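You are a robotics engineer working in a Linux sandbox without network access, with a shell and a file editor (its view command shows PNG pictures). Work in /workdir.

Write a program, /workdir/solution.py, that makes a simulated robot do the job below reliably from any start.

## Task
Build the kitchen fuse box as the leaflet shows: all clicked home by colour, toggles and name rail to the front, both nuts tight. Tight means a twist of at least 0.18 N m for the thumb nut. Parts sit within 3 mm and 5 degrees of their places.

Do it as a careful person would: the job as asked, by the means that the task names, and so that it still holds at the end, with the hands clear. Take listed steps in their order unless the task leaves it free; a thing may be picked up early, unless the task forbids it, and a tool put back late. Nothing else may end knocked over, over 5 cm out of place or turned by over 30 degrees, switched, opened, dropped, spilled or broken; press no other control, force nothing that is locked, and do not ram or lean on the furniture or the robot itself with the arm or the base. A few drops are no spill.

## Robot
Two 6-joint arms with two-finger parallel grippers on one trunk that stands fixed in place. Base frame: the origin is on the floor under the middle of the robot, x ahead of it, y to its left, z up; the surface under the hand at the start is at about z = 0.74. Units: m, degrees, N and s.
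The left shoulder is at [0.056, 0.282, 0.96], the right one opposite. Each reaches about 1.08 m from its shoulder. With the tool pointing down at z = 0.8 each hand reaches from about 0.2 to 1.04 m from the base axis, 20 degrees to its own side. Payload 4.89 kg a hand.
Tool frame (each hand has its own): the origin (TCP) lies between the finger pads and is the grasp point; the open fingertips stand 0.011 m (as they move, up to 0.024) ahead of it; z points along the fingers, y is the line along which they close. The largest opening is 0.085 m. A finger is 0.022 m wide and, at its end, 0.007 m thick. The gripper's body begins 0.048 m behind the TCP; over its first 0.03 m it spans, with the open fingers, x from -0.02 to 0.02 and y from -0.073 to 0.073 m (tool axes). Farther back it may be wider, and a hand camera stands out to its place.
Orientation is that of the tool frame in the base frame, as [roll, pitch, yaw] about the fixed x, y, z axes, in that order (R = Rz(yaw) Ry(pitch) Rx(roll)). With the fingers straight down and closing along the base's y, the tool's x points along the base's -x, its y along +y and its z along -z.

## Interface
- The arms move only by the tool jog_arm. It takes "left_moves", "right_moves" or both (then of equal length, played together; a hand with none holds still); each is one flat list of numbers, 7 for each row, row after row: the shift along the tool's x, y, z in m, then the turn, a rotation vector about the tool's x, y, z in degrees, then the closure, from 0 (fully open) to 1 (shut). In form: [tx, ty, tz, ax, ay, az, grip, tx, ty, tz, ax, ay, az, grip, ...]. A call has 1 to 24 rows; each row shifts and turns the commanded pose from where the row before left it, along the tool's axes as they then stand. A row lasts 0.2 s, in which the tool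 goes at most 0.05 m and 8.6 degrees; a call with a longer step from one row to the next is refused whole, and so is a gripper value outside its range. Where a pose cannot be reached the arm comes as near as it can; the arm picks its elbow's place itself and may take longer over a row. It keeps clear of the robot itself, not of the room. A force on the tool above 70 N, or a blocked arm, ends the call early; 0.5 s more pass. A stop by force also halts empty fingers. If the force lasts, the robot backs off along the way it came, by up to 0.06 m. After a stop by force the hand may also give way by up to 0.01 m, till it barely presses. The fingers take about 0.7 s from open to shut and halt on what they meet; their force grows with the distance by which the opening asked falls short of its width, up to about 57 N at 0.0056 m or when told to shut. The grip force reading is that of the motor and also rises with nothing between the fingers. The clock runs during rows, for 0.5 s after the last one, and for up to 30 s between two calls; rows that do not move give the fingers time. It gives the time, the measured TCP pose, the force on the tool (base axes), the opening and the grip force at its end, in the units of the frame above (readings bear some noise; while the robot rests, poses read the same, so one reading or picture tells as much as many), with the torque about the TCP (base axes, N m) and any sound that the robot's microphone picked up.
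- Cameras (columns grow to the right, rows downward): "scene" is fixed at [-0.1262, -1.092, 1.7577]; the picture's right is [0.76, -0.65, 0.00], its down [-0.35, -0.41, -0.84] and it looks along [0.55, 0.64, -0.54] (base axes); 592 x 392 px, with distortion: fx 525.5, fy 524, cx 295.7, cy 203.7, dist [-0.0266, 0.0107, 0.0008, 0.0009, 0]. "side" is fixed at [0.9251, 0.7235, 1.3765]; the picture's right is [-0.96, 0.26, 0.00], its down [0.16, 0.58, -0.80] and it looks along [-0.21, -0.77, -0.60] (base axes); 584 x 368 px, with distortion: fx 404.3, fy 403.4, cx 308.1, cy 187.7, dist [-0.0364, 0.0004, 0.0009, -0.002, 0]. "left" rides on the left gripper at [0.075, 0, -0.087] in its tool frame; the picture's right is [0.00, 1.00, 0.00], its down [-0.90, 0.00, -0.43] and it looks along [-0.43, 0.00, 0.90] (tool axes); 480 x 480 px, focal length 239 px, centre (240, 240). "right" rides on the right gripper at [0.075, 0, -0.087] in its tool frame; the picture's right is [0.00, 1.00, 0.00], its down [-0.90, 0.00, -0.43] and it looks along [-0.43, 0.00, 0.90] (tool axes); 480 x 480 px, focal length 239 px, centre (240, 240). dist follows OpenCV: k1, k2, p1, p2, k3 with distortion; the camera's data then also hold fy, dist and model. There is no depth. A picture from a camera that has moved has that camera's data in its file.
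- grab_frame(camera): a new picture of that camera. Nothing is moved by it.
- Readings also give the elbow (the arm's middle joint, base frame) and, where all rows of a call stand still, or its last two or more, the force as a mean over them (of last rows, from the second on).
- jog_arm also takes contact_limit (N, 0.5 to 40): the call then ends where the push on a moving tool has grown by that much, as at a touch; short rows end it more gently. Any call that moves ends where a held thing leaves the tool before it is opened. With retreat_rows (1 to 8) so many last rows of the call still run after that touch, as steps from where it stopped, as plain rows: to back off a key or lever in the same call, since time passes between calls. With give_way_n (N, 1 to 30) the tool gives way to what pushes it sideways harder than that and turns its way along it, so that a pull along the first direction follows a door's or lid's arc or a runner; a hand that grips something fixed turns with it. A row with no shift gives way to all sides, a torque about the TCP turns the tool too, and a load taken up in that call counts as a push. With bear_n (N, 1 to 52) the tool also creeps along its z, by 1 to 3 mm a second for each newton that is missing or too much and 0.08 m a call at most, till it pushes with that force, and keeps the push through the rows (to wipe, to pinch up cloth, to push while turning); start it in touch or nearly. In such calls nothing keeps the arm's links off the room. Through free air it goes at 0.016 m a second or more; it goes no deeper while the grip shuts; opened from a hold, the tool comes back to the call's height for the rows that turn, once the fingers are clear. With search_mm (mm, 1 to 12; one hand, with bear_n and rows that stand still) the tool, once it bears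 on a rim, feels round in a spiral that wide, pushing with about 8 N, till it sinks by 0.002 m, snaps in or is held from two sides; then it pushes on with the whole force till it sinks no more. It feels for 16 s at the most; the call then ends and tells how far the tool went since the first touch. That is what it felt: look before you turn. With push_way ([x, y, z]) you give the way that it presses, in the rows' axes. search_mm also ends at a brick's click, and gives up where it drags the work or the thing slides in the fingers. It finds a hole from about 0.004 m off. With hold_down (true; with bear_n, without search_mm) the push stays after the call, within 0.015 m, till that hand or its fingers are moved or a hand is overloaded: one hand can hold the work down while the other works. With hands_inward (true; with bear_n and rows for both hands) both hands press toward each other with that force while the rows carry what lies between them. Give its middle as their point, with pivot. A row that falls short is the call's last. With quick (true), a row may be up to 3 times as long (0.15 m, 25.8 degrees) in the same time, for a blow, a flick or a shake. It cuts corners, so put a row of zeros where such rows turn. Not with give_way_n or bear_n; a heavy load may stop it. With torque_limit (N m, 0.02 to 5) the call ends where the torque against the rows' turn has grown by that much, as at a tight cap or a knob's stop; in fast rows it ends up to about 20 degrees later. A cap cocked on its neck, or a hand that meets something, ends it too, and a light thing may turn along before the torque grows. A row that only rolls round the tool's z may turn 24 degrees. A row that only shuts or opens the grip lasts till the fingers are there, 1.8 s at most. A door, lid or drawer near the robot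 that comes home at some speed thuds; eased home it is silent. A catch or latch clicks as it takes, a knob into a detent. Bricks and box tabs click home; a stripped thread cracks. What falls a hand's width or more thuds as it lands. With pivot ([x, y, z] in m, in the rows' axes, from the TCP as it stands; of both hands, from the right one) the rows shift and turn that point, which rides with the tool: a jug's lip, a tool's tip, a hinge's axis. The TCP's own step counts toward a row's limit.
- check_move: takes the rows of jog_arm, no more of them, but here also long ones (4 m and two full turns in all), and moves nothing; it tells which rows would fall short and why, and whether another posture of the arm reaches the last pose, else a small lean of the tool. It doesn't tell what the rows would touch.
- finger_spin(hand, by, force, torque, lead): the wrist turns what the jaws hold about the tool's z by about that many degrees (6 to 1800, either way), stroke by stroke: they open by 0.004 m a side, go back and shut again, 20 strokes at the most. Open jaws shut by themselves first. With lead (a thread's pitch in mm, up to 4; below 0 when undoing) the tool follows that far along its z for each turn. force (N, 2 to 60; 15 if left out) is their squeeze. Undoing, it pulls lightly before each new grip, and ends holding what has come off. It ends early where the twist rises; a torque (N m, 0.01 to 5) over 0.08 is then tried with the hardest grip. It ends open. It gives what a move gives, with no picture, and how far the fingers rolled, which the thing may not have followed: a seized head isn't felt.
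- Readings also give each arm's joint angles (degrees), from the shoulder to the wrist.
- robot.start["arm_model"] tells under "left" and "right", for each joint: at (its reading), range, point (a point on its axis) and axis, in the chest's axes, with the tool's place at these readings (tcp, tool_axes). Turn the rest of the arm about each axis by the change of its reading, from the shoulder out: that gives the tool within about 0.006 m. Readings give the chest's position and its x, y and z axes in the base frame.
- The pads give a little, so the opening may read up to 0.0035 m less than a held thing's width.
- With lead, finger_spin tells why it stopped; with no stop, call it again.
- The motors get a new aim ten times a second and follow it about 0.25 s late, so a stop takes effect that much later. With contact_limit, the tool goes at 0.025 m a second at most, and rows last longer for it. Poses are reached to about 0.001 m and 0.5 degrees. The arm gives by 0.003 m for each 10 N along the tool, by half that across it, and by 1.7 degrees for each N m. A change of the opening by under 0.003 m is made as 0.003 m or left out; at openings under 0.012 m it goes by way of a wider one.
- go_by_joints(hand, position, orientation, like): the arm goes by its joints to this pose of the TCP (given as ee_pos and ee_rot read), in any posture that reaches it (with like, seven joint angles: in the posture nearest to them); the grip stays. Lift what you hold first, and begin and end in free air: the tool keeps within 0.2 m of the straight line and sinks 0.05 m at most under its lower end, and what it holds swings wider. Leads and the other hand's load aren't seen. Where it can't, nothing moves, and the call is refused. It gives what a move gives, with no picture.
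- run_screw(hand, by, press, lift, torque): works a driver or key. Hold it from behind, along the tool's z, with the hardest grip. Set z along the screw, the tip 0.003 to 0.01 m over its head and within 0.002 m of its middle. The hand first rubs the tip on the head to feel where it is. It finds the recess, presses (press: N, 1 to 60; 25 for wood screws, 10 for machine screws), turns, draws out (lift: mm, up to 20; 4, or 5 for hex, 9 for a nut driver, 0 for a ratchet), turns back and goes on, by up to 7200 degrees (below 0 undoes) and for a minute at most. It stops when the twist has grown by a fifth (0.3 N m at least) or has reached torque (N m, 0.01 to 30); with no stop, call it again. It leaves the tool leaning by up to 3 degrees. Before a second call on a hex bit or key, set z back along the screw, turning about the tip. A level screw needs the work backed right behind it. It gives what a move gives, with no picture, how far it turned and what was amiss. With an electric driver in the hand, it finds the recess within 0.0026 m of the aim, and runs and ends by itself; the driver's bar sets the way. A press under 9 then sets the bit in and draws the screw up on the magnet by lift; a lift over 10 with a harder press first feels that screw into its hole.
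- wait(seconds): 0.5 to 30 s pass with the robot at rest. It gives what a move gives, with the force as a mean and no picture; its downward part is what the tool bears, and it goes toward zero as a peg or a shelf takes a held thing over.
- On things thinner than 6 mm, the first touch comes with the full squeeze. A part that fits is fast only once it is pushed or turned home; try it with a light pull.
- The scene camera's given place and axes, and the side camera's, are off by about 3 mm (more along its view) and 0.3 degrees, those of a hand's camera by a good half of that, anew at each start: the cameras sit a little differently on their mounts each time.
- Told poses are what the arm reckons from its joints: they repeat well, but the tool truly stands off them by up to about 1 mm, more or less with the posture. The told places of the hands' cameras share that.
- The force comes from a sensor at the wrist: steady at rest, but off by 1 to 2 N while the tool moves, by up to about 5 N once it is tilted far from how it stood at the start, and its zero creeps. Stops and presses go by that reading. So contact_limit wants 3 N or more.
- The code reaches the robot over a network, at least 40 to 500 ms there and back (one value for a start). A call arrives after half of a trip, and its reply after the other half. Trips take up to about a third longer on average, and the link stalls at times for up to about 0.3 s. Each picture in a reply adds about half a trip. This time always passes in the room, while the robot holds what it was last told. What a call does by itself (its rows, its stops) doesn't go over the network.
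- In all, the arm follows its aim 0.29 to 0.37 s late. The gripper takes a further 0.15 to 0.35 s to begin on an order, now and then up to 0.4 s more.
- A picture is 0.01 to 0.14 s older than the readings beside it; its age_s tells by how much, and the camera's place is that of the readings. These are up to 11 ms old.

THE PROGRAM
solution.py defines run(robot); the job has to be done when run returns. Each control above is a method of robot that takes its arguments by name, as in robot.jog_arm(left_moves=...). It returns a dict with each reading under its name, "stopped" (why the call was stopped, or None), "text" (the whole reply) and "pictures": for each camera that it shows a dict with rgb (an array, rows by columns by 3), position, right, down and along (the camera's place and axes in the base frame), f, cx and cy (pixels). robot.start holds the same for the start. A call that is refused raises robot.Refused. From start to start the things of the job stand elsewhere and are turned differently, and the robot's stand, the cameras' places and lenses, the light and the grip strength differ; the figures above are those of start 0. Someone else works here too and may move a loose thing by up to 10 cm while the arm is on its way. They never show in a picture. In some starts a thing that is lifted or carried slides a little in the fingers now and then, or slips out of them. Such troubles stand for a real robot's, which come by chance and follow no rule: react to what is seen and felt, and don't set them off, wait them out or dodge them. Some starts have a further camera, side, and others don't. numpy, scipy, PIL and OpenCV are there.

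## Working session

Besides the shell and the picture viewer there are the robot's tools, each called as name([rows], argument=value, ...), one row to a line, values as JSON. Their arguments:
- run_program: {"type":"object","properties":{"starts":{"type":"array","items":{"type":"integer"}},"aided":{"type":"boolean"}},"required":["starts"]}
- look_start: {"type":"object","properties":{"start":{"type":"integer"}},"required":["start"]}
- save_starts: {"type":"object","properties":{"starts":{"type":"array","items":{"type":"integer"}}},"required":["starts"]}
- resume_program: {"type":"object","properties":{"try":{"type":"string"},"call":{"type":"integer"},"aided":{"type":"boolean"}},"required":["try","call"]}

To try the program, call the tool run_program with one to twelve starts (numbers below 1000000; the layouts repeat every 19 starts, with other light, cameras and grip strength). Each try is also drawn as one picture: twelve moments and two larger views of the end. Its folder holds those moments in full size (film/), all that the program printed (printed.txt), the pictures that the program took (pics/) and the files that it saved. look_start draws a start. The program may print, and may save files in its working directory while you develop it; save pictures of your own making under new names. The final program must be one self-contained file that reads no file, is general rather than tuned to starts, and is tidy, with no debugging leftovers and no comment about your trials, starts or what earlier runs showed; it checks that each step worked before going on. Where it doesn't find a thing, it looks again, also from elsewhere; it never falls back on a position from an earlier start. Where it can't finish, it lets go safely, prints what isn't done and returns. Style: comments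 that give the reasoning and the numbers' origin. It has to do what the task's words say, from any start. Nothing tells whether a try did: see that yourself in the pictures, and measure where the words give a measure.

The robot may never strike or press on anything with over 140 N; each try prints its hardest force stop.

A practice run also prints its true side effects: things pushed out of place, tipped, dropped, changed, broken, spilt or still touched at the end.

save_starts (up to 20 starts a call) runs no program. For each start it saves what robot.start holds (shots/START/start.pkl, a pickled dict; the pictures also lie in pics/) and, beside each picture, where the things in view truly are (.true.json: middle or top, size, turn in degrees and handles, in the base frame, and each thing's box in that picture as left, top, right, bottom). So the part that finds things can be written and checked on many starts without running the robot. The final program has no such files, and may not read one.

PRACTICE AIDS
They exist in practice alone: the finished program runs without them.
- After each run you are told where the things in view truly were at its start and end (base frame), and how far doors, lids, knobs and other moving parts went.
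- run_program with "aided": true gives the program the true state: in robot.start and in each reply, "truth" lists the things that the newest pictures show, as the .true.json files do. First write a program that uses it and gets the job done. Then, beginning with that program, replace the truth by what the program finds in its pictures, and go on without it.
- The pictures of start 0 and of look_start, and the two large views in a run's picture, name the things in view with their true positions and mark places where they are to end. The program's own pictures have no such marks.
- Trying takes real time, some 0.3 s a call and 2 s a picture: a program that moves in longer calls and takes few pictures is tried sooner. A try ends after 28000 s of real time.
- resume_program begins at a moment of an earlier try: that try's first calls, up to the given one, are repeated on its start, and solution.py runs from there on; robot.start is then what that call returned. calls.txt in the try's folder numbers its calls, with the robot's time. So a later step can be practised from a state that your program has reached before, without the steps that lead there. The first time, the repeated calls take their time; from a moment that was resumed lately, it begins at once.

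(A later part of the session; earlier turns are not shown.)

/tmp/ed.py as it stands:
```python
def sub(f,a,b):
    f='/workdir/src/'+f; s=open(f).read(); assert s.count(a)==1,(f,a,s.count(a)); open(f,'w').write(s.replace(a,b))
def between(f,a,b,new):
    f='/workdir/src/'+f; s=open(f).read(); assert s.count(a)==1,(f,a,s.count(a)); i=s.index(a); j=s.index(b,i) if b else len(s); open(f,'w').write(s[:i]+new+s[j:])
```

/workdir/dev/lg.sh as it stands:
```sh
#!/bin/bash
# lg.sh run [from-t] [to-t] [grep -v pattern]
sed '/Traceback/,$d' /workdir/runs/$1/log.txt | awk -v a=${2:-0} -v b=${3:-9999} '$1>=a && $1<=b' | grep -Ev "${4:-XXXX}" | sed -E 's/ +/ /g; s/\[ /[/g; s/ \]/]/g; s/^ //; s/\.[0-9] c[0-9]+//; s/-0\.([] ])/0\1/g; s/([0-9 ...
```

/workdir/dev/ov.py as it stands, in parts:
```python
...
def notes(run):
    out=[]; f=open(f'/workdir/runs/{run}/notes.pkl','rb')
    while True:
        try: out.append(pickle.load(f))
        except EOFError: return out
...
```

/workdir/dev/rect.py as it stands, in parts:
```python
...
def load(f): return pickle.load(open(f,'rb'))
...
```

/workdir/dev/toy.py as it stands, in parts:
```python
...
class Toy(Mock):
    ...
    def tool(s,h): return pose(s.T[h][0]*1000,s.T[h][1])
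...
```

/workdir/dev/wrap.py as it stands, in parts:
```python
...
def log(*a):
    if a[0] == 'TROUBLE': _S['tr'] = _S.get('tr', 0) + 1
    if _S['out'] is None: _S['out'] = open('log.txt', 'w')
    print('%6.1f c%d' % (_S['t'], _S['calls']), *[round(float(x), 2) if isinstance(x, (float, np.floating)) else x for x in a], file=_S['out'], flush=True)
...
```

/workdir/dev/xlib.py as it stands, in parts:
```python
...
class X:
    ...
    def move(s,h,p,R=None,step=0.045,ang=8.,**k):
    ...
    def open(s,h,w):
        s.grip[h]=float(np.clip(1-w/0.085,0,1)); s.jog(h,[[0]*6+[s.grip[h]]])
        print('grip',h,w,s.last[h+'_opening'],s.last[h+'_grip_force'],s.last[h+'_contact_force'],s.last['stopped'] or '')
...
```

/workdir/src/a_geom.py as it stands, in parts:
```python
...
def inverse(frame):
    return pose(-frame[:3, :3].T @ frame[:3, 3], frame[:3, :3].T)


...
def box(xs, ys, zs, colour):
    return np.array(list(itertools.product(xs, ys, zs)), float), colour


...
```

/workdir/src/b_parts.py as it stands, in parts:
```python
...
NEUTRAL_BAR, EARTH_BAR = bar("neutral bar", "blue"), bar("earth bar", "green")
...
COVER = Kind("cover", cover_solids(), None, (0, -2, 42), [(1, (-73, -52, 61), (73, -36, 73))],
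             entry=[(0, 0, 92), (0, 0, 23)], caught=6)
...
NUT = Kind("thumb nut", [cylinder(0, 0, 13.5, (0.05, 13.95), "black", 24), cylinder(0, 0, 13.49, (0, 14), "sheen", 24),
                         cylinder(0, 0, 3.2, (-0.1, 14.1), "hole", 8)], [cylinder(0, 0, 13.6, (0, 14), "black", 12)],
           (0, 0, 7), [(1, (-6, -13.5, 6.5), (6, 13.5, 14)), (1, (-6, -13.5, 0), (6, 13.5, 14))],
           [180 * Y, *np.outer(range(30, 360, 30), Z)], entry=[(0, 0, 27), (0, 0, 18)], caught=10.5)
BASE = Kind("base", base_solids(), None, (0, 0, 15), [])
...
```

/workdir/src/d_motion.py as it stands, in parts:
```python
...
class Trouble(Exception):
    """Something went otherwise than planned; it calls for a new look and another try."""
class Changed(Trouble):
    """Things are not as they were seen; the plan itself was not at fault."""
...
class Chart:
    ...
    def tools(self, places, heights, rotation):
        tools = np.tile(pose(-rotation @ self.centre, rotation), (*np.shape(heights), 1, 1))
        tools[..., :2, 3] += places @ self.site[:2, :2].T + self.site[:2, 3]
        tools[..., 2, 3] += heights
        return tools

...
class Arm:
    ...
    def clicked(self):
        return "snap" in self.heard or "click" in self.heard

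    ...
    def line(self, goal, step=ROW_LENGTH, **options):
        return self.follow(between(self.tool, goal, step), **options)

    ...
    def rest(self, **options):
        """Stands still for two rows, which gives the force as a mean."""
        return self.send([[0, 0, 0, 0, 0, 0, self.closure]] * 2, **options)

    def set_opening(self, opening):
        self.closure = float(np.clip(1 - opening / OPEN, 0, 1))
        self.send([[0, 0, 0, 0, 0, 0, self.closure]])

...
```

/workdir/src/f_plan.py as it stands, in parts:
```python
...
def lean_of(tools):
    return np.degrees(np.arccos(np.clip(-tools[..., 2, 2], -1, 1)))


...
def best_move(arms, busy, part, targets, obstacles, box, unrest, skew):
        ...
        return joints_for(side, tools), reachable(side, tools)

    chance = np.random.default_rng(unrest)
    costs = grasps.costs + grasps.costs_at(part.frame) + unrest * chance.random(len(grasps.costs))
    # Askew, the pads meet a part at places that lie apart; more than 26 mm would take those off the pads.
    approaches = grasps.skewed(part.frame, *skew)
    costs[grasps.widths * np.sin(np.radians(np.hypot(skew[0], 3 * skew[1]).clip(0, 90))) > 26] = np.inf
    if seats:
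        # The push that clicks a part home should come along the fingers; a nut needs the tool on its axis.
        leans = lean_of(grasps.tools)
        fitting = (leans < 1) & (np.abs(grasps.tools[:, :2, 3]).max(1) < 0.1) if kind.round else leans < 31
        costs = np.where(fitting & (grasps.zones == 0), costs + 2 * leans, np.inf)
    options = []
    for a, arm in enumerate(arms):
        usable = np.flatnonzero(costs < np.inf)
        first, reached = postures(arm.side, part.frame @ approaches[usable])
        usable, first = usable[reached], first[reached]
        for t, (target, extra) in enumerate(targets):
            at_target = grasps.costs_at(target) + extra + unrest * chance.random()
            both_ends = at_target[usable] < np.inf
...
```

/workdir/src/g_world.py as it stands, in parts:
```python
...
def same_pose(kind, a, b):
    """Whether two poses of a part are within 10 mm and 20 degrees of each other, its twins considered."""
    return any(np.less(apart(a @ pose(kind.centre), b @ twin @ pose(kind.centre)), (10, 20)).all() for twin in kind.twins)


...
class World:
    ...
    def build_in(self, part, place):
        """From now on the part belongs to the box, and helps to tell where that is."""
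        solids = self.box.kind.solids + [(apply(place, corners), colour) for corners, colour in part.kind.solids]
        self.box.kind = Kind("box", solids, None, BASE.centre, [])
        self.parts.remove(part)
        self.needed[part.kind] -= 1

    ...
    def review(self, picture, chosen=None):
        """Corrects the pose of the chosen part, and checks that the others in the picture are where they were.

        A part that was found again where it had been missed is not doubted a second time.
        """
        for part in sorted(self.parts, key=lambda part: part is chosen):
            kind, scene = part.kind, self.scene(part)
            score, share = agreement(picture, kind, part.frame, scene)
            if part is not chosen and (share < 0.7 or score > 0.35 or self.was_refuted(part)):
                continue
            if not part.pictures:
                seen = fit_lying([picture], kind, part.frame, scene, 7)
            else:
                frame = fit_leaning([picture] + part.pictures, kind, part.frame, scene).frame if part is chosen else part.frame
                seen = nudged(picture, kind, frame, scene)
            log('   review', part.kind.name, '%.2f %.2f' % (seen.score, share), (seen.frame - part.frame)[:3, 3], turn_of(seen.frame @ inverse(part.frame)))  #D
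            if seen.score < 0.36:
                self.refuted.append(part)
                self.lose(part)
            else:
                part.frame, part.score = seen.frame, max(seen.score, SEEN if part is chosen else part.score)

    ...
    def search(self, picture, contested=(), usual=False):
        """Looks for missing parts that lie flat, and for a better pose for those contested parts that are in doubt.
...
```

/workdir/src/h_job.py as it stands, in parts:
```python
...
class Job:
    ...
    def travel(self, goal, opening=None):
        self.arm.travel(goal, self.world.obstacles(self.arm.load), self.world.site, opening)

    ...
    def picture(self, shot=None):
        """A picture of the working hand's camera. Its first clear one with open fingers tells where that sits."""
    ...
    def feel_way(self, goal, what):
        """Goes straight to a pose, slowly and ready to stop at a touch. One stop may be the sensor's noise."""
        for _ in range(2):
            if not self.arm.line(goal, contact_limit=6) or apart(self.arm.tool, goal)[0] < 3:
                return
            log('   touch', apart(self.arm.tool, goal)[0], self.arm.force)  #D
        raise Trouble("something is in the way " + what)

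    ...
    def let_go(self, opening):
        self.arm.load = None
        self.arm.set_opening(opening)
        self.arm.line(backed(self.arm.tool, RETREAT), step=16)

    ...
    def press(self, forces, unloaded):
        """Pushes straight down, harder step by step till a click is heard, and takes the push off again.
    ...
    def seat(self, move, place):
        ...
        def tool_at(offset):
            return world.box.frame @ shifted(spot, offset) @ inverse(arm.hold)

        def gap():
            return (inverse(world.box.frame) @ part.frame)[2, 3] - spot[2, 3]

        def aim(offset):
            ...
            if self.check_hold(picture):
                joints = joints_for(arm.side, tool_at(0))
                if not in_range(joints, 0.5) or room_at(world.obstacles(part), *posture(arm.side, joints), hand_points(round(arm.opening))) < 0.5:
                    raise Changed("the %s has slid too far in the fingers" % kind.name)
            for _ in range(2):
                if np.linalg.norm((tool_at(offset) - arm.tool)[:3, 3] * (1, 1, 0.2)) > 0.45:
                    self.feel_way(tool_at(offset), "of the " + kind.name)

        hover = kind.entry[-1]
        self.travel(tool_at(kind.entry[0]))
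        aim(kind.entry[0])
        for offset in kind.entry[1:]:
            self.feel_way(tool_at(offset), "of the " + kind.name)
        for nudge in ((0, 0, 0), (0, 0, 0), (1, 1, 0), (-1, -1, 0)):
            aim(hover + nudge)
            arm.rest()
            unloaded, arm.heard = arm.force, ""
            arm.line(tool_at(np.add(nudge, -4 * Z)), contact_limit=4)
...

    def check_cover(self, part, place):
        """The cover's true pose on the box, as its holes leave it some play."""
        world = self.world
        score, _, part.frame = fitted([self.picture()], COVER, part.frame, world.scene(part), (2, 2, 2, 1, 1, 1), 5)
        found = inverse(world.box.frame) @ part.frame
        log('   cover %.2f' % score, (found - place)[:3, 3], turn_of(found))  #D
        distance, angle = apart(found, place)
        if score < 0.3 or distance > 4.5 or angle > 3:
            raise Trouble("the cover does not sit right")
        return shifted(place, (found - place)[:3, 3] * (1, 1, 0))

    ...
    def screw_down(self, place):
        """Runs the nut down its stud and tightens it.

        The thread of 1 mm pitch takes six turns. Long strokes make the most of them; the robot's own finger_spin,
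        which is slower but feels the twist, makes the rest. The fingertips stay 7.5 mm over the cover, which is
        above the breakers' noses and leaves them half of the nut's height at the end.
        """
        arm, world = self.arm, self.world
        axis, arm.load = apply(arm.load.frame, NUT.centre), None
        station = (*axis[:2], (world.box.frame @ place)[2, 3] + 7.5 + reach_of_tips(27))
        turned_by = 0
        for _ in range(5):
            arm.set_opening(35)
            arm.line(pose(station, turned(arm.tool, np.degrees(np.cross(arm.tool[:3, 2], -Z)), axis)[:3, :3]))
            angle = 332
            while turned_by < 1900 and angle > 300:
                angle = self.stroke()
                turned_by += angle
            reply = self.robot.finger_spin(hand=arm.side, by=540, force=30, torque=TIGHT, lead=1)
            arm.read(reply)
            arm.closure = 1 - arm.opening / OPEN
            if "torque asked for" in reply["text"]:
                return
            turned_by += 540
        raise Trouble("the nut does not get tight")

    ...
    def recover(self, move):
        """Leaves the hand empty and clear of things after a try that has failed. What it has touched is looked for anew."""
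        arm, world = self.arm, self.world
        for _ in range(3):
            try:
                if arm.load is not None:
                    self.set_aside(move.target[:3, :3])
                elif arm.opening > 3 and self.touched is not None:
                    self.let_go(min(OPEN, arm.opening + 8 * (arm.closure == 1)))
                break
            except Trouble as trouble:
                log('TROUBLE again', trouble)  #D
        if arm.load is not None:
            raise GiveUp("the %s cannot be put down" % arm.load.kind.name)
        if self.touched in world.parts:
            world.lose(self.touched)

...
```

```bash
cd /workdir; dev/lg.sh 013_start191 765 1100 'carry| pic|SPIN' | cut -c1-150; for s in runs/013_start*; do echo -n "${s: -3} "; grep -E ' stroke |SPIN' $s/log.txt | sed -E 's/.* stroke ([0-9]+).*/\1/; s/.*fingers rolled: ([0-9]+).*strokes: ([0-9]+) \| (stopped: [a-z ]{12})?.*/S\1(\2)\3 |/' | cut -c1-40 | tr '\n' ' '; echo; done; head -c 600 shots/0/pics/000_left.true.json
```

```text
765 STOP the twist at the wrist rose to the torque asked for
768 STEP thumb nut
768 plan thumb nut left seat (0, 0) cost 31 tests 6/506 room 6.0 6.0 zone 0 lean 0 0 w 27.0 43 37 tip [0 0 6.5]
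771 review thumb nut 0.61 1.0 [0.4 -0.64 0.0] [0 -0.05 0]
776 shut 26.9 [0.7 -0.6 0.0]
783 STOP  20 (left hand): the held thing left the tool
783 TROUBLE the thumb nut has left the fingers
793 inspect [159.3 -138.3] 4
793 found thumb nut 0.7 [154.5 -172.1 -3.6] up [0 0 1]
793 plan thumb nut left seat (0, 0) cost 31 tests 9/506 room 6.0 6.0 zone 0 lean 0 0 w 27.0 36 37 tip [0 0 6.5]
799 review thumb nut 0.62 1.0 [-0.3 -0.5 -0.0] [0 0 0]
804 shut 26.2 [0.3 -0.2 -0.2]
810 box 0.65 0.4 [-1.5 -1.66 0.9] [0 -0.0 -1.1]
810 held 0.31 other 0.35 moved [-1 0.0 -0.3] [-1.79 0.05 0.9] [-0.11 0.01 0]
815 box 0.58 0.4 [-1.5 -1.63 1.0] [0.0 -0.0 -1.0]
815 held 0.37 other 0.40 moved [-0.12 0.05 0.2] [-0.86 0.05 1.5] [0.0 -0.01 0]
820 contact [0.3 0.36 10.8] [0.7 -1.14 1.1]
839 STOP  2 (left hand): it sank and bears again, or is held from two sides
839 searched [0.72 0.4 -0.5]  2 (left hand): it sank and bears again, or is held from two sides
845 regrip 26.9 [-0.1 -0.2 1.6] [0.03 0.06 0.0] -165.71
849 stroke 331.5 [0.9 -0.1 0.2] [-0.03 0.1 0.0] 
855 regrip 26.9 [0.3 0.2 2.4] [-0.02 0.1 0.0] -166.1
859 stroke 332.0 [0.9 -0.6 0.1] [0.06 0.1 0.0] 
864 regrip 26.2 [0 -0.5 2.4] [0.09 0.06 0.0] -166.1
868 stroke 332.1 [0.9 0 2] [0.02 0.14 0.0] 
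874 regrip 25.9 [0.4 -0.1 2.5] [0.01 0.12 0.0] -166.5
879 stroke 332.0 [0.6 0.1 0.6] [-0.04 0.05 0.0] 
885 regrip 25.9 [0.2 0.7 2.2] [-0.07 0.11 0.0] -166.22
889 stroke 332.0 [0.7 -0.9 -0.4] [0.1 0.09 0.0] 
895 regrip 26.2 [0.5 0.1 2.5] [-0.02 0.12 0.0] -166.19
900 stroke 332.0 [0 -0.2 0.4] [0.02 0.01 0.0] 
190 332 331 331 331 332 331 S172(4)stopped: the twist at | 331 331 331 332 332 332 S171(4)stopped: the twist at | 
191 331 331 331 331 331 331 S191(4)stopped: the twist at | 331 332 332 332 332 332  952.3 c391   SPIN {'hand': 'left', 'by'  998.2 c394   SPIN {'hand': 'left', 'by' 1043.8 c397   SPIN {'hand': 'left', 'by' 1089.1 c400   SPIN {'hand': 'left', 'by' 
192 331 332 331 332 332 331 S171(4)stopped: the twist at | 331 331 331 331 331 331 S171(4)stopped: the twist at | 
194 331 331 331 332 332 332 S124(3)stopped: the twist at | 332 332 332 332 332 332 S171(4)stopped: the twist at | 
195 332 331 331 331 331 331 S171(4)stopped: the twist at | 331 331 331 331 331 331 S175(4)stopped: the twist at | 
196 331 331 331 331 331 331 S171(4)stopped: the twist at | 331 331 332 331 331 331 S184(4)stopped: the twist at | 
197 331 332 331 331 331 331 S171(4)stopped: the twist at | 331 331 332 331 331 331 S171(4)stopped: the twist at | 
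199 331 331 331 331 332 331 S171(4)stopped: the twist at | 331 331 331 331 331 331 S189(4)stopped: the twist at | 
201 331 332 332 332 331 331 S122(3)stopped: the twist at | 331 331 331 331 331 331 S161(4)stopped: the twist at | 
202 331 332 332 332 331 331 S171(4)stopped: the twist at | 331 331 332 331 331 331 S171(4)stopped: the twist at | 
205 332 331 331 331 331 331 S171(4)stopped: the twist at | 331 331 331 331 331 331 S189(4)stopped: the twist at | 
208 332 331 331 331 331 331 S175(4)stopped: the twist at | 332 331 331 331 331 331 S171(4)stopped: the twist at | 
{"time_s": 0.0, "things": [{"name": "fuse box cover", "centre": [0.845, 0.277, 0.787], "size": [0.236, 0.156, 0.073], "yaw": -90.0, "tilt": 0, "foot_top_z": [0.751, 0.824], "box": [166, 290, 322, 381]}, {"name": "earth leakage switch", "centre": [0.646, -0.197, 0.769], "size": [0.035, 0.082, 0.073], "yaw": -78.0, "tilt": 90, "foot_top_z": [0.751, 0.786]}, {"name": "hob breaker", "centre": [0.835, -0.33, 0.787], "size": [0.017, 0.082, 0.073], "yaw": -90.0, "tilt": 0, "foot_top_z": [0.751, 0.824]}, {"name": "appliance breaker", "centre": [0.705, -0.27, 0.787], "size": [0.017, 0.082, 0.073], "yaw
```

```bash
cd /workdir; python - <<'E'
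from PIL import Image
im=Image.open('runs/013_start191/film.png'); print(im.size)
im.thumbnail((1300,1300)); im.save('tmp/v.png')
E
```

```text
(1280, 1000)
```

View /workdir/tmp/v.png

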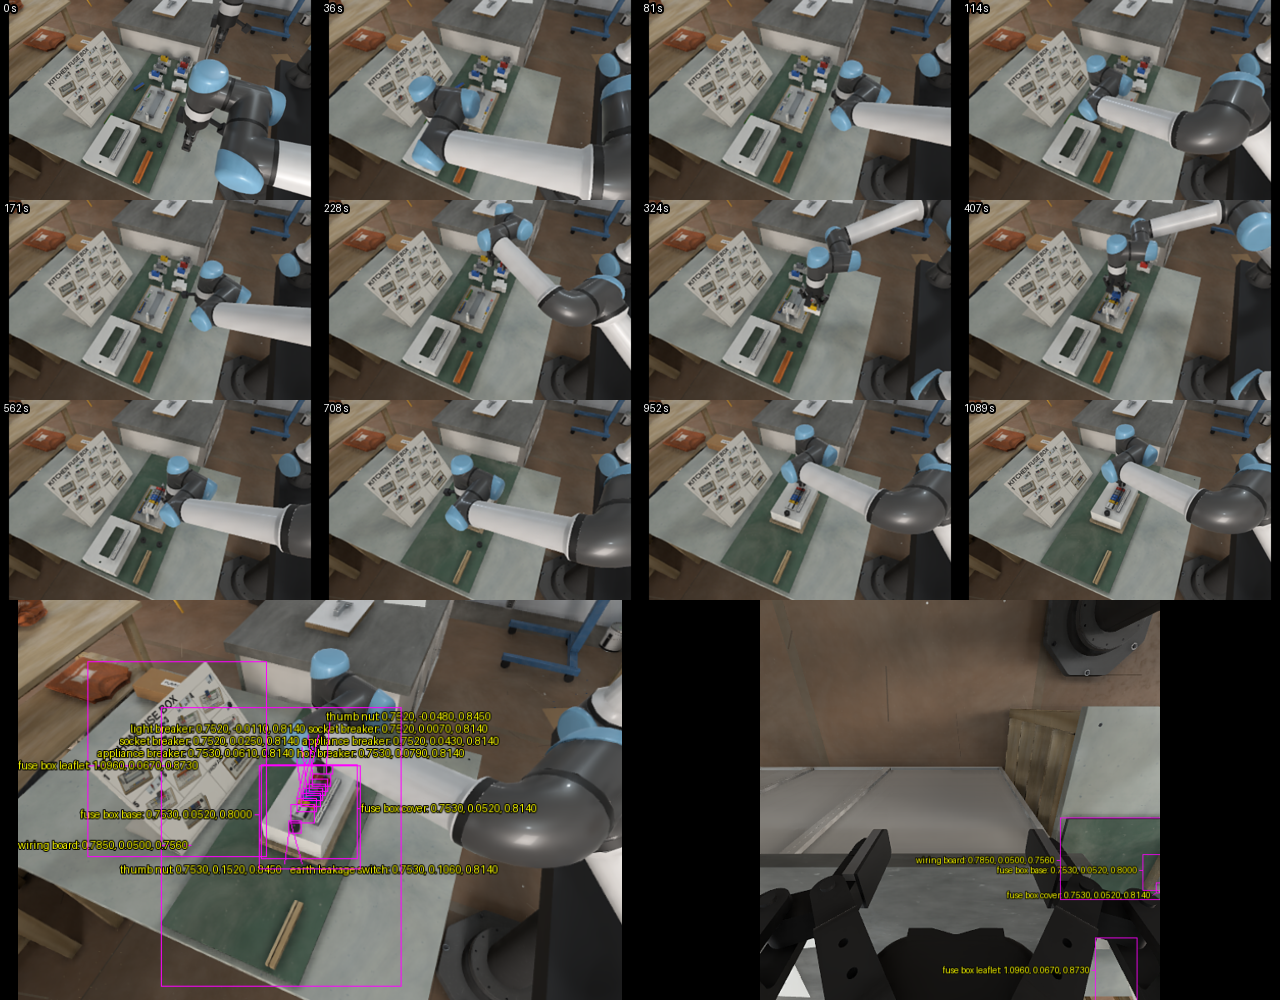

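```bash
cd /workdir; python - <<'E'
import re,glob
import numpy as np
for d in sorted(glob.glob('runs/013_start*')):
    step=None;out=[]
    for l in open(d+'/log.txt'):
        m=re.search(r'STEP (.*)',l)
        if m: step=m.group(1)
        m=re.search(r'plan (.*) (left|right) seat .* lean (\d+) (\d+)',l)
        if m and step not in('neutral bar','earth bar'): out.append('|'+step[:2]+m.group(2)[0]+m.group(4))
        m=re.search(r'(contact|searched) \[([^\]]*)\]',l)
        if m and step not in('neutral bar','earth bar'):
            out.append(f"{m.group(1)[0]}%.1f"%float(m.group(2).split()[2]))
        if 'heard: snap' in l and step not in('neutral bar','earth bar'):
            out.append('S%.0f'%float(l.split('[')[1].split(']')[0].split()[2]))
    print(d[-3:],' '.join(out))
E
grep -h ' put \[' runs/013_start*/log.txt | awk '{$1="";$2="";print}' | sed -E 's/ +/ /g' | tr '\n' ';' | cut -c1-3000
```

```text
190 |ear0 c1.8 S37 |yer0 c1.5 S34 |blr0 c3.6 S23 |blr0 c1.6 S35 |grr0 c1.7 S24 |grr0 c1.2 S25 |rer0 c1.4 S24 |bul0 c3.3 S24 |col0 c0.1 |thl0 c4.6 |thl0 c10.8 s6.0
191 |eal0 c1.7 S36 |yer0 c1.8 S24 |blr0 c1.8 S24 |blr0 c1.5 S25 |grr0 c1.6 S23 |grr0 c1.2 S25 |rer0 c1.4 S24 |bul0 c-1.4 S38 |col0 c15.1 s0.2 |thl0 c8.0 |thl0 |thl0 c10.9 s-0.5
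192 |ear0 c2.0 S46 |yer0 c1.9 S22 |blr0 c1.6 S35 |blr0 c2.1 S26 |grr0 c2.1 S26 |grr0 c1.5 S25 |rer0 c1.0 S27 |bur0 c-2.0 S27 |cor0 c0.2 |thr0 c5.2 |thr0 c5.9
194 |ear30 c0.4 S40 |yer0 |yer0 c1.6 S35 |blr0 |blr0 c1.5 S35 |blr0 c1.6 S22 |grr0 c1.6 S34 |grr0 c1.6 S35 |rer0 c1.2 S24 |bul0 c1.2 S23 |col0 c8.9 s0.8 |thl0 c11.0 s5.9 |thr0 c6.4
195 |eal10 c1.5 S25 |yer0 c1.9 S24 |blr0 c2.1 S23 |blr0 c1.9 S36 |grr0 c1.7 S23 |grr0 c1.5 S33 |rer0 c1.6 S26 |bul0 c0.1 S24 |col0 c-0.0 |thl0 c5.2 |thl0 c5.8
196 |ear0 |ear0 c2.2 S45 |yer0 |yer0 c1.6 S36 |blr0 c2.0 S37 |blr0 c4.0 S26 |grr0 c1.6 S35 |grr0 |grr0 c1.5 S38 |rer0 c1.6 S37 |bur0 c-0.6 S26 |cor0 c0.4 |thr0 c5.6 |thr0 c5.7
197 |eal0 c3.0 S44 |yer10 c0.9 S21 |blr0 c1.3 S23 |blr0 c1.5 S22 |grr0 c1.9 S34 |grr0 c1.4 S23 |rer0 c1.3 S24 |bul0 c0.4 S26 |col0 c8.2 s0.0 |thl0 c9.7 |thl0 c9.2
199 |ear30 c1.6 S39 |yer0 c1.9 S23 |blr0 c2.2 S22 |blr0 c2.1 S23 |grr0 c2.0 S23 |grr0 c1.4 S33 |rer0 c1.9 S22 |bul0 c0.7 S22 |col10 c14.9 s0.4 |thl0 c9.7 |thr0 c10.4
201 |eal30 c1.2 S35 |yer0 c1.6 S25 |blr0 c1.8 S24 |blr0 c1.8 S25 |grr0 c1.5 S25 |grr0 c1.2 S25 |rer0 c1.2 S38 |bul0 c4.1 S11 |col0 c8.6 s0.7 |thl0 c9.9 |thl0 c10.3
202 |eal0 c4.1 S45 |yer0 c1.8 S33 |blr0 c1.6 S22 |blr0 c1.9 S24 |grr0 c1.6 S24 |grr0 c1.9 S24 |rer0 c1.4 S23 |bul0 c-0.7 S23 |col0 c-0.4 |thl0 c5.8 |thl0 |thl0 c10.7 s5.9
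205 |ear20 c1.8 S33 |yer0 c1.6 S23 |blr0 c1.6 S37 |blr0 c1.4 S25 |grr0 c1.6 S24 |grr0 c1.3 S23 |rer0 c1.6 S25 |bur0 c4.1 S36 |col0 c0.1 |thl0 c9.8 |thr0 c10.8 s6.5
208 |ear0 |ear0 c2.2 S32 |yer0 c2.5 S34 |blr0 |blr0 c1.7 S34 |blr0 c1.9 S34 |grr0 c1.4 S35 |grr0 c4.2 S24 |rer0 c1.3 S23 |bul0 c1.0 S24 |col0 c1.5 |thl0 c6.6 |thr0 c5.7
 put [ 0.17 -0.65 -2.1 ] [-1.4 0.2 -0.3]; put [-0.27 0.05 -0.25] [-0.1 -0.5 0.9]; put [ 0.21 -0.11 0.78] [1.5 0.9 1.3]; put [ 0.48 -0.1 0.78] [-0.2 -0.1 0.1]; put [ 0.81 0.05 -0.52] [-1.4 1.2 3.2]; put [-0.17 0.22 -0.23] [0.1 0.1 1.2]; put [0.5 0.03 0.7 ] [-0.7 1. 1.4]; put [ 0.01 0.03 -1.98] [-1.2 0.7 1.9]; put [ 0.17 0.29 -0.35] [0.5 0.2 0.8]; put [-0.53 0.2 2.96] [-3.4 2. 1.8]; put [ 0.6 0.38 -0.68] [0.2 0.1 0.5]; put [ 0.48 -0.58 -1.59] [0.6 0. 0.6]; put [ 0.38 0.15 -0.25] [-0.2 0.3 1.1]; put [ 0.43 -0.01 0.4 ] [-0.3 1.5 1.1]; put [-0.05 -0.29 -0.62] [-0.7 0.1 1.3]; put [ 0.06 -0.21 0.16] [-0.3 -0.7 -0.2]; put [ 0.21 -0.76 -0.2 ] [0.6 0.6 1.5]; put [-0.39 -0.15 -0.32] [0. 0.7 2. ]; put [-0.16 -0.19 -0.45] [0.6 0. 0. ]; put [ 0.39 -0.68 2.12] [ 0.9 -0.1 0.9]; put [ 0.57 -0.27 2.51] [0.9 0.6 1. ]; put [-0.29 0.3 -2.94] [ 1.4 -2.4 1.1]; put [-0.05 -0.1 0.75] [-2.2 0.7 -1. ]; put [ 0.06 -0.08 1.29] [-2.4 -1.5 1.2]; put [ 0.98 -0.03 -0.56] [ 1.2 -1. -0.8]; put [-0.55 0.22 -1.14] [2.8 1.4 1.6]; put [ 1.37 -0.39 -0.28] [-4.5 -2.1 0.8]; put [0.46 0.28 0.23] [0.1 0.1 1.4]; put [0.18 0.23 0.58] [ 0.2 -1.4 1.6]; put [-0.1 -0.31 0.68] [-0.1 0.5 1.1]; put [ 0.65 0.42 -0.31] [0.3 0.4 1.6]; put [ 0.74 -0.37 -2.16] [-0.5 1.4 2.2]; put [ 0.29 0.53 -7.45] [-0.1 -1.3 0.3]; put [ 0.17 -0.12 -0.04] [ 0.5 -1.4 1.7]; put [ 0.39 -0.28 1.5 ] [ 1.4 -2.7 -1.1]; put [ 0.03 -0.16 -0.13] [-0.7 -0.5 2.6]; put [-0.5 -0.57 -0.92] [ 0.3 -0.4 1.9]; put [-0.17 -0.18 -0.38] [-0.2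 -0.5 0.8]; put [ 0.45 -0.38 0.92] [ 1.9 -0.7 -0.3]; put [ 0.29 0.64 -0.43] [ 0.9 -0.1 0.5]; put [0.41 0.53 1.63] [ 2.7 -0.6 -0.5]; put [0.48 0.56 1.38] [ 1.4 -0.6 0. ]; put [ 0.08 0.66 -0.11] [-0.2 -0.5 -1.8]; put [ 0.04 -0.06 -2.11] [-1.8 4.2 4.5]; put [ 1.58 -0.84 3.42] [ 0. 0.3 -3.1]; put [ 0.52 -0.61 0.27] [1.5 2.4 0. ]; put [ 0.19 -0.24 0.06] [ 2.2 1.5 -0.6]; put [-0.26 0.97 -1.02] [-1.6 5.1 2.4];
```

```bash
cd /workdir; for a in "194 318 415" "196 95 130" "196 255 280" "205 135 165" "197 225 260" "208 370 400" "208 485 510"; do set -- $a; echo "== $1"; dev/lg.sh 013_start$1 $2 $3 'pic |box |held |press|carry|shut|regrip|contact|STOP' | cut -c1-130; done
```

```text
== 194
324 STEP yellow breaker
324 plan yellow breaker right seat (0, 0) cost 21 tests 47/758 room 6.0 6.0 zone 0 lean 0 0 w 45.0 61 55 tip [8 0 46.5]
329 review grey breaker 0.83 1.0 [-3.15 1.4 0.0] [0.0 -0.02 1.1]
329 review grey breaker 0.73 1.0 [-5.1 -0.06 0.1] [0.03 0.1 -0.6]
329 review blue breaker 0.03 0.9 [-0.9 -2.7 -0.3] [0.0 -0.03 179.1]
329 review yellow breaker 0.65 1.0 [-5.4 -0.11 0.0] [0 0.0 -0.3]
329 TROUBLE things round the yellow breaker are not as they were seen
343 inspect [285.7 -41.8] 4
343 found blue breaker 0.7 [269.1 -51.11 36.5] up [0 0 1]
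343 plan yellow breaker right seat (0, 0) cost 23 tests 67/758 room 6.0 6.0 zone 0 lean 0 0 w 45.0 61 55 tip [8 0 46.5]
353 review yellow breaker 0.64 1.0 [0.1 -0.1 -0.0] [-0.03 0 -0.0]
394 STEP blue breaker
394 plan blue breaker right seat (0, 0) cost 20 tests 48/842 room 6.0 6.0 zone 0 lean 0 0 w 45.0 61 55 tip [8 0 46.5]
399 review blue breaker 0.64 1.0 [-6.27 0.2 -0.0] [0.0 -0.02 0.7]
399 TROUBLE things round the blue breaker are not as they were seen
399 plan blue breaker right seat (0, 0) cost 20 tests 48/842 room 6.0 6.0 zone 0 lean 0 0 w 45.0 61 55 tip [8 0 46.5]
401 review blue breaker 0.69 1.0 [-0.04 0.18 0.0] [0.05 0.0 -0.0]
== 196
98 review earth leakage switch 0.75 0.7 [-1.6 -0.96 0.1] [0.0 -0.0 -0.1]
98 review neutral bar 0.64 1.0 [-0.1 -0.47 0.0] [0 0 0.1]
105 TROUBLE the neutral bar has left the fingers
117 inspect [150.4 -225.1] 4
117 found neutral bar 0.5 [149.8 -223.77 0.4] up [0 0 1]
117 found neutral bar 0.5 [149.8 -223.77 0.4] up [0 0 1]
117 plan neutral bar right seat (0, 0) cost 22 tests 82/3460 room 6.0 4.6 zone 0 lean 0 0 w 14.0 30 24 tip [0 0 10.5]
== 196
260 put [-0.29 0.3 -2.9] [1.4 -2.4 1.1]
262 plan earth leakage switch right seat (0, 0) cost 13 tests 2/2392 room 6.0 6.0 zone 0 lean 0 0 w 45.0 61 55 tip [0 0 46.5]
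266 review earth leakage switch 0.20 1.0 [0.6 -2.67 0.0] [0 -0.0 -0.5]
266 found earth leakage switch 0.6 [-15.4 -224.57 25.3] up [0 0 1]
266 TROUBLE things round the earth leakage switch are not as they were seen
266 plan earth leakage switch right seat (0, 0) cost 11 tests 2/2392 room 6.0 6.0 zone 0 lean 0 0 w 45.0 61 55 tip [0 0 46.5]
269 review earth leakage switch 0.62 1.0 [-0.0 -0.07 0.0] [0.0 -0.01 0.2]
== 205
139 put [0.48 0.56 1.3] [1.4 -0.6 0]
142 plan earth bar right seat (0, 0) cost 24 tests 72/2172 room 6.0 4.6 zone 0 lean 0 0 w 14.0 30 24 tip [0 0 10.5]
147 review earth leakage switch 0.25 0.7 [0.66 0.7 -0.0] [-0.0 -0.02 0.0]
147 review earth bar 0.65 1.0 [0.62 0.13 0.0] [0 0.01 0.3]
147 TROUBLE things round the earth bar are not as they were seen
159 inspect [213.4 -67.8] 4
159 found earth leakage switch 0.8 [219.0 -69.38 17.9] up [1 0 0]
159 plan earth bar right seat (0, 0) cost 22 tests 82/2172 room 6.0 4.6 zone 0 lean 0 0 w 14.0 30 24 tip [0 0 10.5]
== 197
234 put [0.9 -0.0 -0.5] [1.2 -1 -0.8]
236 plan earth bar left put (0, 0) cost 98 tests 2/415 room 1.6 2.0 zone 1 lean 40 50 w 70.0 85.0 80 tip [0 1.65 10.3]
240 review earth bar 0.38 1.0 [-1.28 1.8 -0.0] [0.0 -0.01 2.8]
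240 found earth bar 0.6 [-0.3 -223.3 -3.6] up [0 1 0]
240 TROUBLE things round the earth bar are not as they were seen
240 plan earth bar left put (0, 0) cost 96 tests 2/415 room 1.6 2.0 zone 1 lean 40 50 w 70.0 85.0 80 tip [0 1.65 10.3]
243 review earth bar 0.57 1.0 [0.2 -0.17 0.0] [-0.03 0.01 0.3]
259 put [-0.55 0.2 -1.1] [2.8 1.4 1.6]
== 208
377 TROUBLE the earth leakage switch has left the fingers
390 inspect [-51 -169.8] 4
390 found earth leakage switch 0.7 [-18.2 -209.47 25.7] up [0 0 1]
390 plan earth leakage switch right seat (0, 0) cost 14 tests 2/1382 room 6.0 6.0 zone 0 lean 0 0 w 45.0 61 55 tip [0 0 46.5]
== 208
488 STEP blue breaker
488 plan blue breaker right seat (0, 0) cost 20 tests 48/610 room 6.0 6.0 zone 0 lean 0 0 w 45.0 61 55 tip [8 0 46.5]
492 review blue breaker 0.67 1.0 [-6.5 -0.01 0.0] [-0.11 0.04 1.3]
492 TROUBLE things round the blue breaker are not as they were seen
492 plan blue breaker right seat (0, 0) cost 20 tests 48/614 room 6.0 6.0 zone 0 lean 0 0 w 45.0 61 55 tip [8 0 46.5]
494 review blue breaker 0.67 1.0 [0.18 0.05 0.0] [0.0 -0.05 0.0]
```

```bash
cd /workdir; dev/lg.sh 013_start194 0 75 'held |press|carry|shut|regrip|contact|STOP' | cut -c1-130; python - <<'E'
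import pickle,glob,numpy as np
np.set_printoptions(precision=2,suppress=True)
for d in sorted(glob.glob('runs/013_start*')):
    f=open(d+'/notes.pkl','rb'); N=[]
    try:
        while 1: N.append(pickle.load(f))
    except Exception: pass
    print(d[-3:],[(N[i]['side'],N[i]['mount'][:3,3]-(75,0,-87)) for i in (0,1)], [n['site'][:3,3] for n in N if n['site'] is not None][0])
E
```

```text
0 pic 2 left
3 pic 2 right
3 STEP neutral bar
5 pic 3 right
5 find_box 0.73 1.0 [806.1 -51.98 750.7]
10 pic 4 right
10 found grey breaker 0.8 [259.3 79.08 36.0] up [0 0 1]
10 found neutral bar 0.8 [33.29 118.26 7] up [0 1 0]
10 found grey breaker 0.7 [374.6 -51.52 36.1] up [0 0 1]
10 found yellow breaker 0.7 [329.83 78.96 36.0] up [0 0 1]
10 found red breaker 0.7 [321.4 -51.43 36.0] up [0 0 1]
10 found blue breaker 0.7 [189.32 79.12 36.0] up [0 0 1]
10 found earth bar 0.7 [-79.87 124.62 7] up [0 1 0]
10 found blue breaker 0.6 [269.3 -51.33 36.0] up [0 0 1]
21 pic 5 right
21 found cover 0.7 [-276.69 90.04 36.4] up [0 0 1]
21 found thumb nut 0.6 [-190.2 -39.81 6.9] up [0 0 1]
21 found thumb nut 0.5 [-190.4 -99.63 6.9] up [0 0 1]
35 pic 6 left
35 found busbar 0.7 [-316.0 -77.01 23.1] up [0 0 1]
35 found thumb nut 0.7 [-191.2 -97.97 7.0] up [0 0 1]
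40 pic 7 left
45 pic 8 left
45 review thumb nut 0.75 1.0 [0.82 2.16 0.0] [-0.0 -0.02 0]
50 pic 9 left
50 review grey breaker 0.75 0.9 [3.12 0.1 -0.0] [0.0 -0.04 0.5]
50 review yellow breaker 0.72 1.0 [3.9 0.63 0.0] [-0.01 0 0.1]
50 review red breaker 0.74 1.0 [3.01 0.39 0.0] [0.0 -0.04 0.5]
50 review blue breaker 0.69 1.0 [3.32 1.49 0.0] [0.0 -0.01 0.0]
50 review blue breaker 0.75 1.0 [2.69 0.89 0.0] [0.0 -0.01 0.5]
50 found earth leakage switch 0.7 [308.9 -143.22 17.6] up [1 0 0]
65 pic 10 right
67 pic 11 right
69 pic 12 right
72 pic 13 right
72 inspect [310.4 -137.4] 4
72 review red breaker 0.74 1.0 [-3.0 -0.0 -0.0] [-0.02 0.0 -0.2]
72 found earth leakage switch 0.7 [309.3 -145.13 17.9] up [1 0 0]
72 plan neutral bar right put (0, 0) cost 116 tests 61/21765 room 4.5 4.6 zone 1 lean 10 10 w 70.0 79 80 tip [0 -0.54 8.9]
190 [('left', array([-2.26,  0.93,  2.07])), ('right', array([-0.9 ,  1.01,  3.31]))] [755.33  -0.44 750.7 ]
191 [('left', array([-0.47, -0.72,  0.78])), ('right', array([ 0.34,  1.13, -1.63]))] [754.94  50.81 750.7 ]
192 [('left', array([-0.92, -0.87,  1.04])), ('right', array([-2.11, -0.8 , -1.08]))] [653.93 -50.44 750.7 ]
194 [('left', array([-0.16,  0.06, -1.29])), ('right', array([0.02, 1.96, 0.74]))] [806.1  -51.98 750.7 ]
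195 [('left', array([-1.8 ,  1.33,  0.  ])), ('right', array([-2.02, -0.95, -0.73]))] [705.21  99.81 750.7 ]
196 [('left', array([-1.15,  0.23,  0.8 ])), ('right', array([-1.73,  1.04,  0.15]))] [656.77 -50.58 750.7 ]
197 [('left', array([ 0.18, -2.13,  1.14])), ('right', array([-1.98, -0.43,  2.14]))] [807.18  98.82 750.7 ]
199 [('left', array([-2.63,  0.01,  1.28])), ('right', array([-0.46,  0.65,  2.92]))] [ 854.94 -100.48  750.7 ]
201 [('left', array([ 0.32,  0.22, -0.19])), ('right', array([-0.27, -0.25,  1.63]))] [655.18  49.84 750.7 ]
202 [('left', array([ 0.81, -0.11,  0.06])), ('right', array([-0.94,  1.27, -2.3 ]))] [807.33  48.84 750.7 ]
205 [('left', array([-2.13, -0.23,  3.82])), ('right', array([-0.27, -1.21, -5.3 ]))] [806.51 -99.19 750.7 ]
208 [('left', array([ 0.11,  0.08, -0.29])), ('right', array([-0.65, -1.2 ,  0.25]))] [854.86 -50.33 750.7 ]
```

```bash
cd /workdir; grep -E 'review' runs/013_start194/log.txt | awk '$1>72 && $1<330' | cut -c1-120; python - <<'E'
import pickle,glob,numpy as np
np.set_printoptions(precision=1,suppress=True)
f=open('runs/013_start194/notes.pkl','rb'); N=[]
try:
    while 1: N.append(pickle.load(f))
except Exception: pass
last=None
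for n in N[:40]:
    s=str([ (np.linalg.inv(n['site'])@p)[:3,3] for k,p in n['parts'] if k=='blue breaker'])
    if s!=last: print(n['t'],n['pic'],s)
    last=s
E
```

```text
  84.0 c28    review neutral bar 0.74 1.00 [0.6  0.24 0.12] [-0.01  0.    0.12]
 106.1 c38    review blue breaker 0.55 1.00 [  6.85 -17.29   0.32] [0.03 0.03 2.07]
 106.1 c38    review neutral bar 0.53 1.00 [-0.27 -0.46  0.05] [ 0.06  0.04 -0.14]
 130.6 c47    review neutral bar 0.62 1.00 [0.87 0.05 0.08] [ 0.02 -0.02  0.32]
 174.9 c70    review earth bar 0.71 1.00 [1.5  3.24 0.03] [ 0.02 -0.01 -0.22]
 203.2 c81    review earth bar 0.55 1.00 [ 1.23 -2.21 -0.01] [ 0.    0.   -0.38]
 228.2 c91    review earth bar 0.57 1.00 [-0.57 -0.11  0.04] [0.   0.01 0.23]
 280.3 c116    review grey breaker 0.38 0.81 [ 1.77 -1.33 -0.  ] [-0.01  0.   -1.06]
 280.3 c116    review blue breaker 0.46 1.00 [ 1.91 -1.92  0.02] [-0.04  0.01 -0.58]
 280.3 c116    review earth leakage switch 0.73 1.00 [ 2.65 -0.4   0.14] [ 0.01  0.1  -0.1 ]
 329.8 c140    review grey breaker 0.83 1.00 [-3.15  1.4   0.08] [ 0.04 -0.02  1.11]
 329.8 c140    review grey breaker 0.73 1.00 [-5.1  -0.06  0.15] [ 0.03  0.14 -0.6 ]
 329.8 c140    review blue breaker 0.03 0.96 [-0.92 -2.71 -0.39] [  0.07  -0.03 179.12]
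 329.8 c140    review yellow breaker 0.65 1.00 [-5.41 -0.11  0.07] [-0.    0.06 -0.3 ]
0 2 []
21.4 5 [array([189.4,  79.1,   0. ]), array([269.3, -51.3,   0. ])]
65.0 10 [array([187.9,  82.4,   0. ]), array([268.4, -48.6,   0.1])]
130.6 16 [array([187.9,  82.4,   0. ]), array([285.7, -41.9,   0.4])]
301.4 27 [array([189.8,  84.3,   0.1]), array([285.7, -41.9,   0.4])]
335.6 31 [array([189.8,  84.3,   0.1])]
353.3 35 [array([189.8,  84.3,   0.1]), array([269.2, -51.1,   0.5])]
401.4 40 [array([189.5,  78.1,   0. ]), array([269.2, -51.1,   0.5])]
```

```bash
cd /workdir/dev; cp -r ../src /tmp/src_013; cp -r ../src ../src_013; python - <<'E'
from ed import *
# bystanders: a refit that lands far off is not trusted
sub('g_world.py','''            if seen.score < 0.36:
                self.refuted''','''            # A fit that lands far off may have met the wrong edges; only the chosen part gets a second look anyway.
            if seen.score < 0.36 or (part is not chosen and not same_pose(kind, part.frame, seen.frame)):
                self.refuted''')
# lean at the seat
sub('f_plan.py','''        # The push that clicks a part home should come along the fingers; a nut needs the tool on its axis.
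        leans = lean_of(grasps.tools)
        fitting = (leans < 1) & (np.abs(grasps.tools[:, :2, 3]).max(1) < 0.1) if kind.round else leans < 31
''','''        # The push that clicks a part home should come along the fingers; a nut needs the tool on its axis. A bar
        # has to be felt into its sharp-edged holder, which is worth setting it upright first.
        leans, most = lean_of(grasps.tools), 11 if kind in (NEUTRAL_BAR, EARTH_BAR) and part.frame[2, 2] < 0.9 else 31
        fitting = (leans < 1) & (np.abs(grasps.tools[:, :2, 3]).max(1) < 0.1) if kind.round else leans < most
''')
sub('b_parts.py','entry=[(0, 0, 27), (0, 0, 18)], caught=10.5)','entry=[(0, 0, 27), (0, 0, 18)], caught=8.5)')
between('h_job.py','''        hover = kind.entry[-1]
''','''    def check_cover''','''        def draw_back():
            if arm.line(tool_at(hover), contact_limit=12):
                arm.load = None
                raise Trouble("the %s is jammed" % kind.name)

        hover = kind.entry[-1]
        self.travel(tool_at(kind.entry[0]))
        aim(kind.entry[0])
        for offset in kind.entry[1:]:
            self.feel_way(tool_at(offset), "of the " + kind.name)
        for nudge in ((0, 0, 0), (0, 0, 0), (1, 1, 0), (-1, -1, 0)):
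            aim(hover + nudge)
            arm.rest()
            unloaded, arm.heard = arm.force, ""
            arm.line(tool_at(np.add(nudge, -4 * Z)), contact_limit=4)
            log('   contact', (inverse(world.box.frame) @ part.frame - spot)[:3, 3], arm.force - unloaded)  #D
            if gap() > kind.caught:
                why = arm.rest(bear_n=9, search_mm=3, push_way=(-arm.tool[2, :3]).tolist())
                log('   searched', (inverse(world.box.frame) @ part.frame - spot)[:3, 3], why)  #D
            if gap() < kind.caught or arm.clicked():
                break
            draw_back()
        else:
            raise Trouble("the %s does not go into its place" % kind.name)
        # Cover and nuts have no catch; for the others, the task gives 5 to 45 N.
        self.press({COVER: (6, 12), NUT: (8,)}.get(kind, (14, 26, 37, 47, 56, 58)), unloaded)
        log('   gap', gap())  #D
        if kind is NUT and gap() < 2.5:
            # Its faces look alike, but wrong way up it slips over the thread, which would else stop it 6 mm up.
            draw_back()
            arm.hold, move.target, self.touched = arm.hold @ NUT.twins[1], move.target @ NUT.twins[1], None
            raise Changed("the nut has to be turned over")
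        if kind is NUT:
            self.screw_down(place)
        elif not (gap() < 2.5 if kind is COVER else arm.clicked()):
            draw_back()  # the push may have shifted it in the fingers, so it needs a fresh grasp
            raise Trouble("the %s does not go home" % kind.name)
        self.let_go(move.release)
        self.picture()  #D
        world.build_in(part, self.check_cover(part, place) if kind is COVER else place)

''')
sub('h_job.py','''        for _ in range(5):
            arm.set_opening(35)''','''        for _ in range(3):
            arm.set_opening(35)''')
E
sed -n '/def screw_down/,/the steps/p' ../src/h_job.py
```

```text
    def screw_down(self, place):
        """Runs the nut down its stud and tightens it.

        The thread of 1 mm pitch takes six turns. Long strokes make the most of them; the robot's own finger_spin,
        which is slower but feels the twist, makes the rest. The fingertips stay 7.5 mm over the cover, which is
        above the breakers' noses and leaves them half of the nut's height at the end.
        """
        arm, world = self.arm, self.world
        axis, arm.load = apply(arm.load.frame, NUT.centre), None
        station = (*axis[:2], (world.box.frame @ place)[2, 3] + 7.5 + reach_of_tips(27))
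        turned_by = 0
        for _ in range(3):
            arm.set_opening(35)
            arm.line(pose(station, turned(arm.tool, np.degrees(np.cross(arm.tool[:3, 2], -Z)), axis)[:3, :3]))
            angle = 332
            while turned_by < 1900 and angle > 300:
                angle = self.stroke()
                turned_by += angle
            reply = self.robot.finger_spin(hand=arm.side, by=540, force=30, torque=TIGHT, lead=1)
            arm.read(reply)
            arm.closure = 1 - arm.opening / OPEN
            if "torque asked for" in reply["text"]:
                return
            turned_by += 540
        raise Trouble("the nut does not get tight")

    # ------------------------------------------------------------ the steps
```

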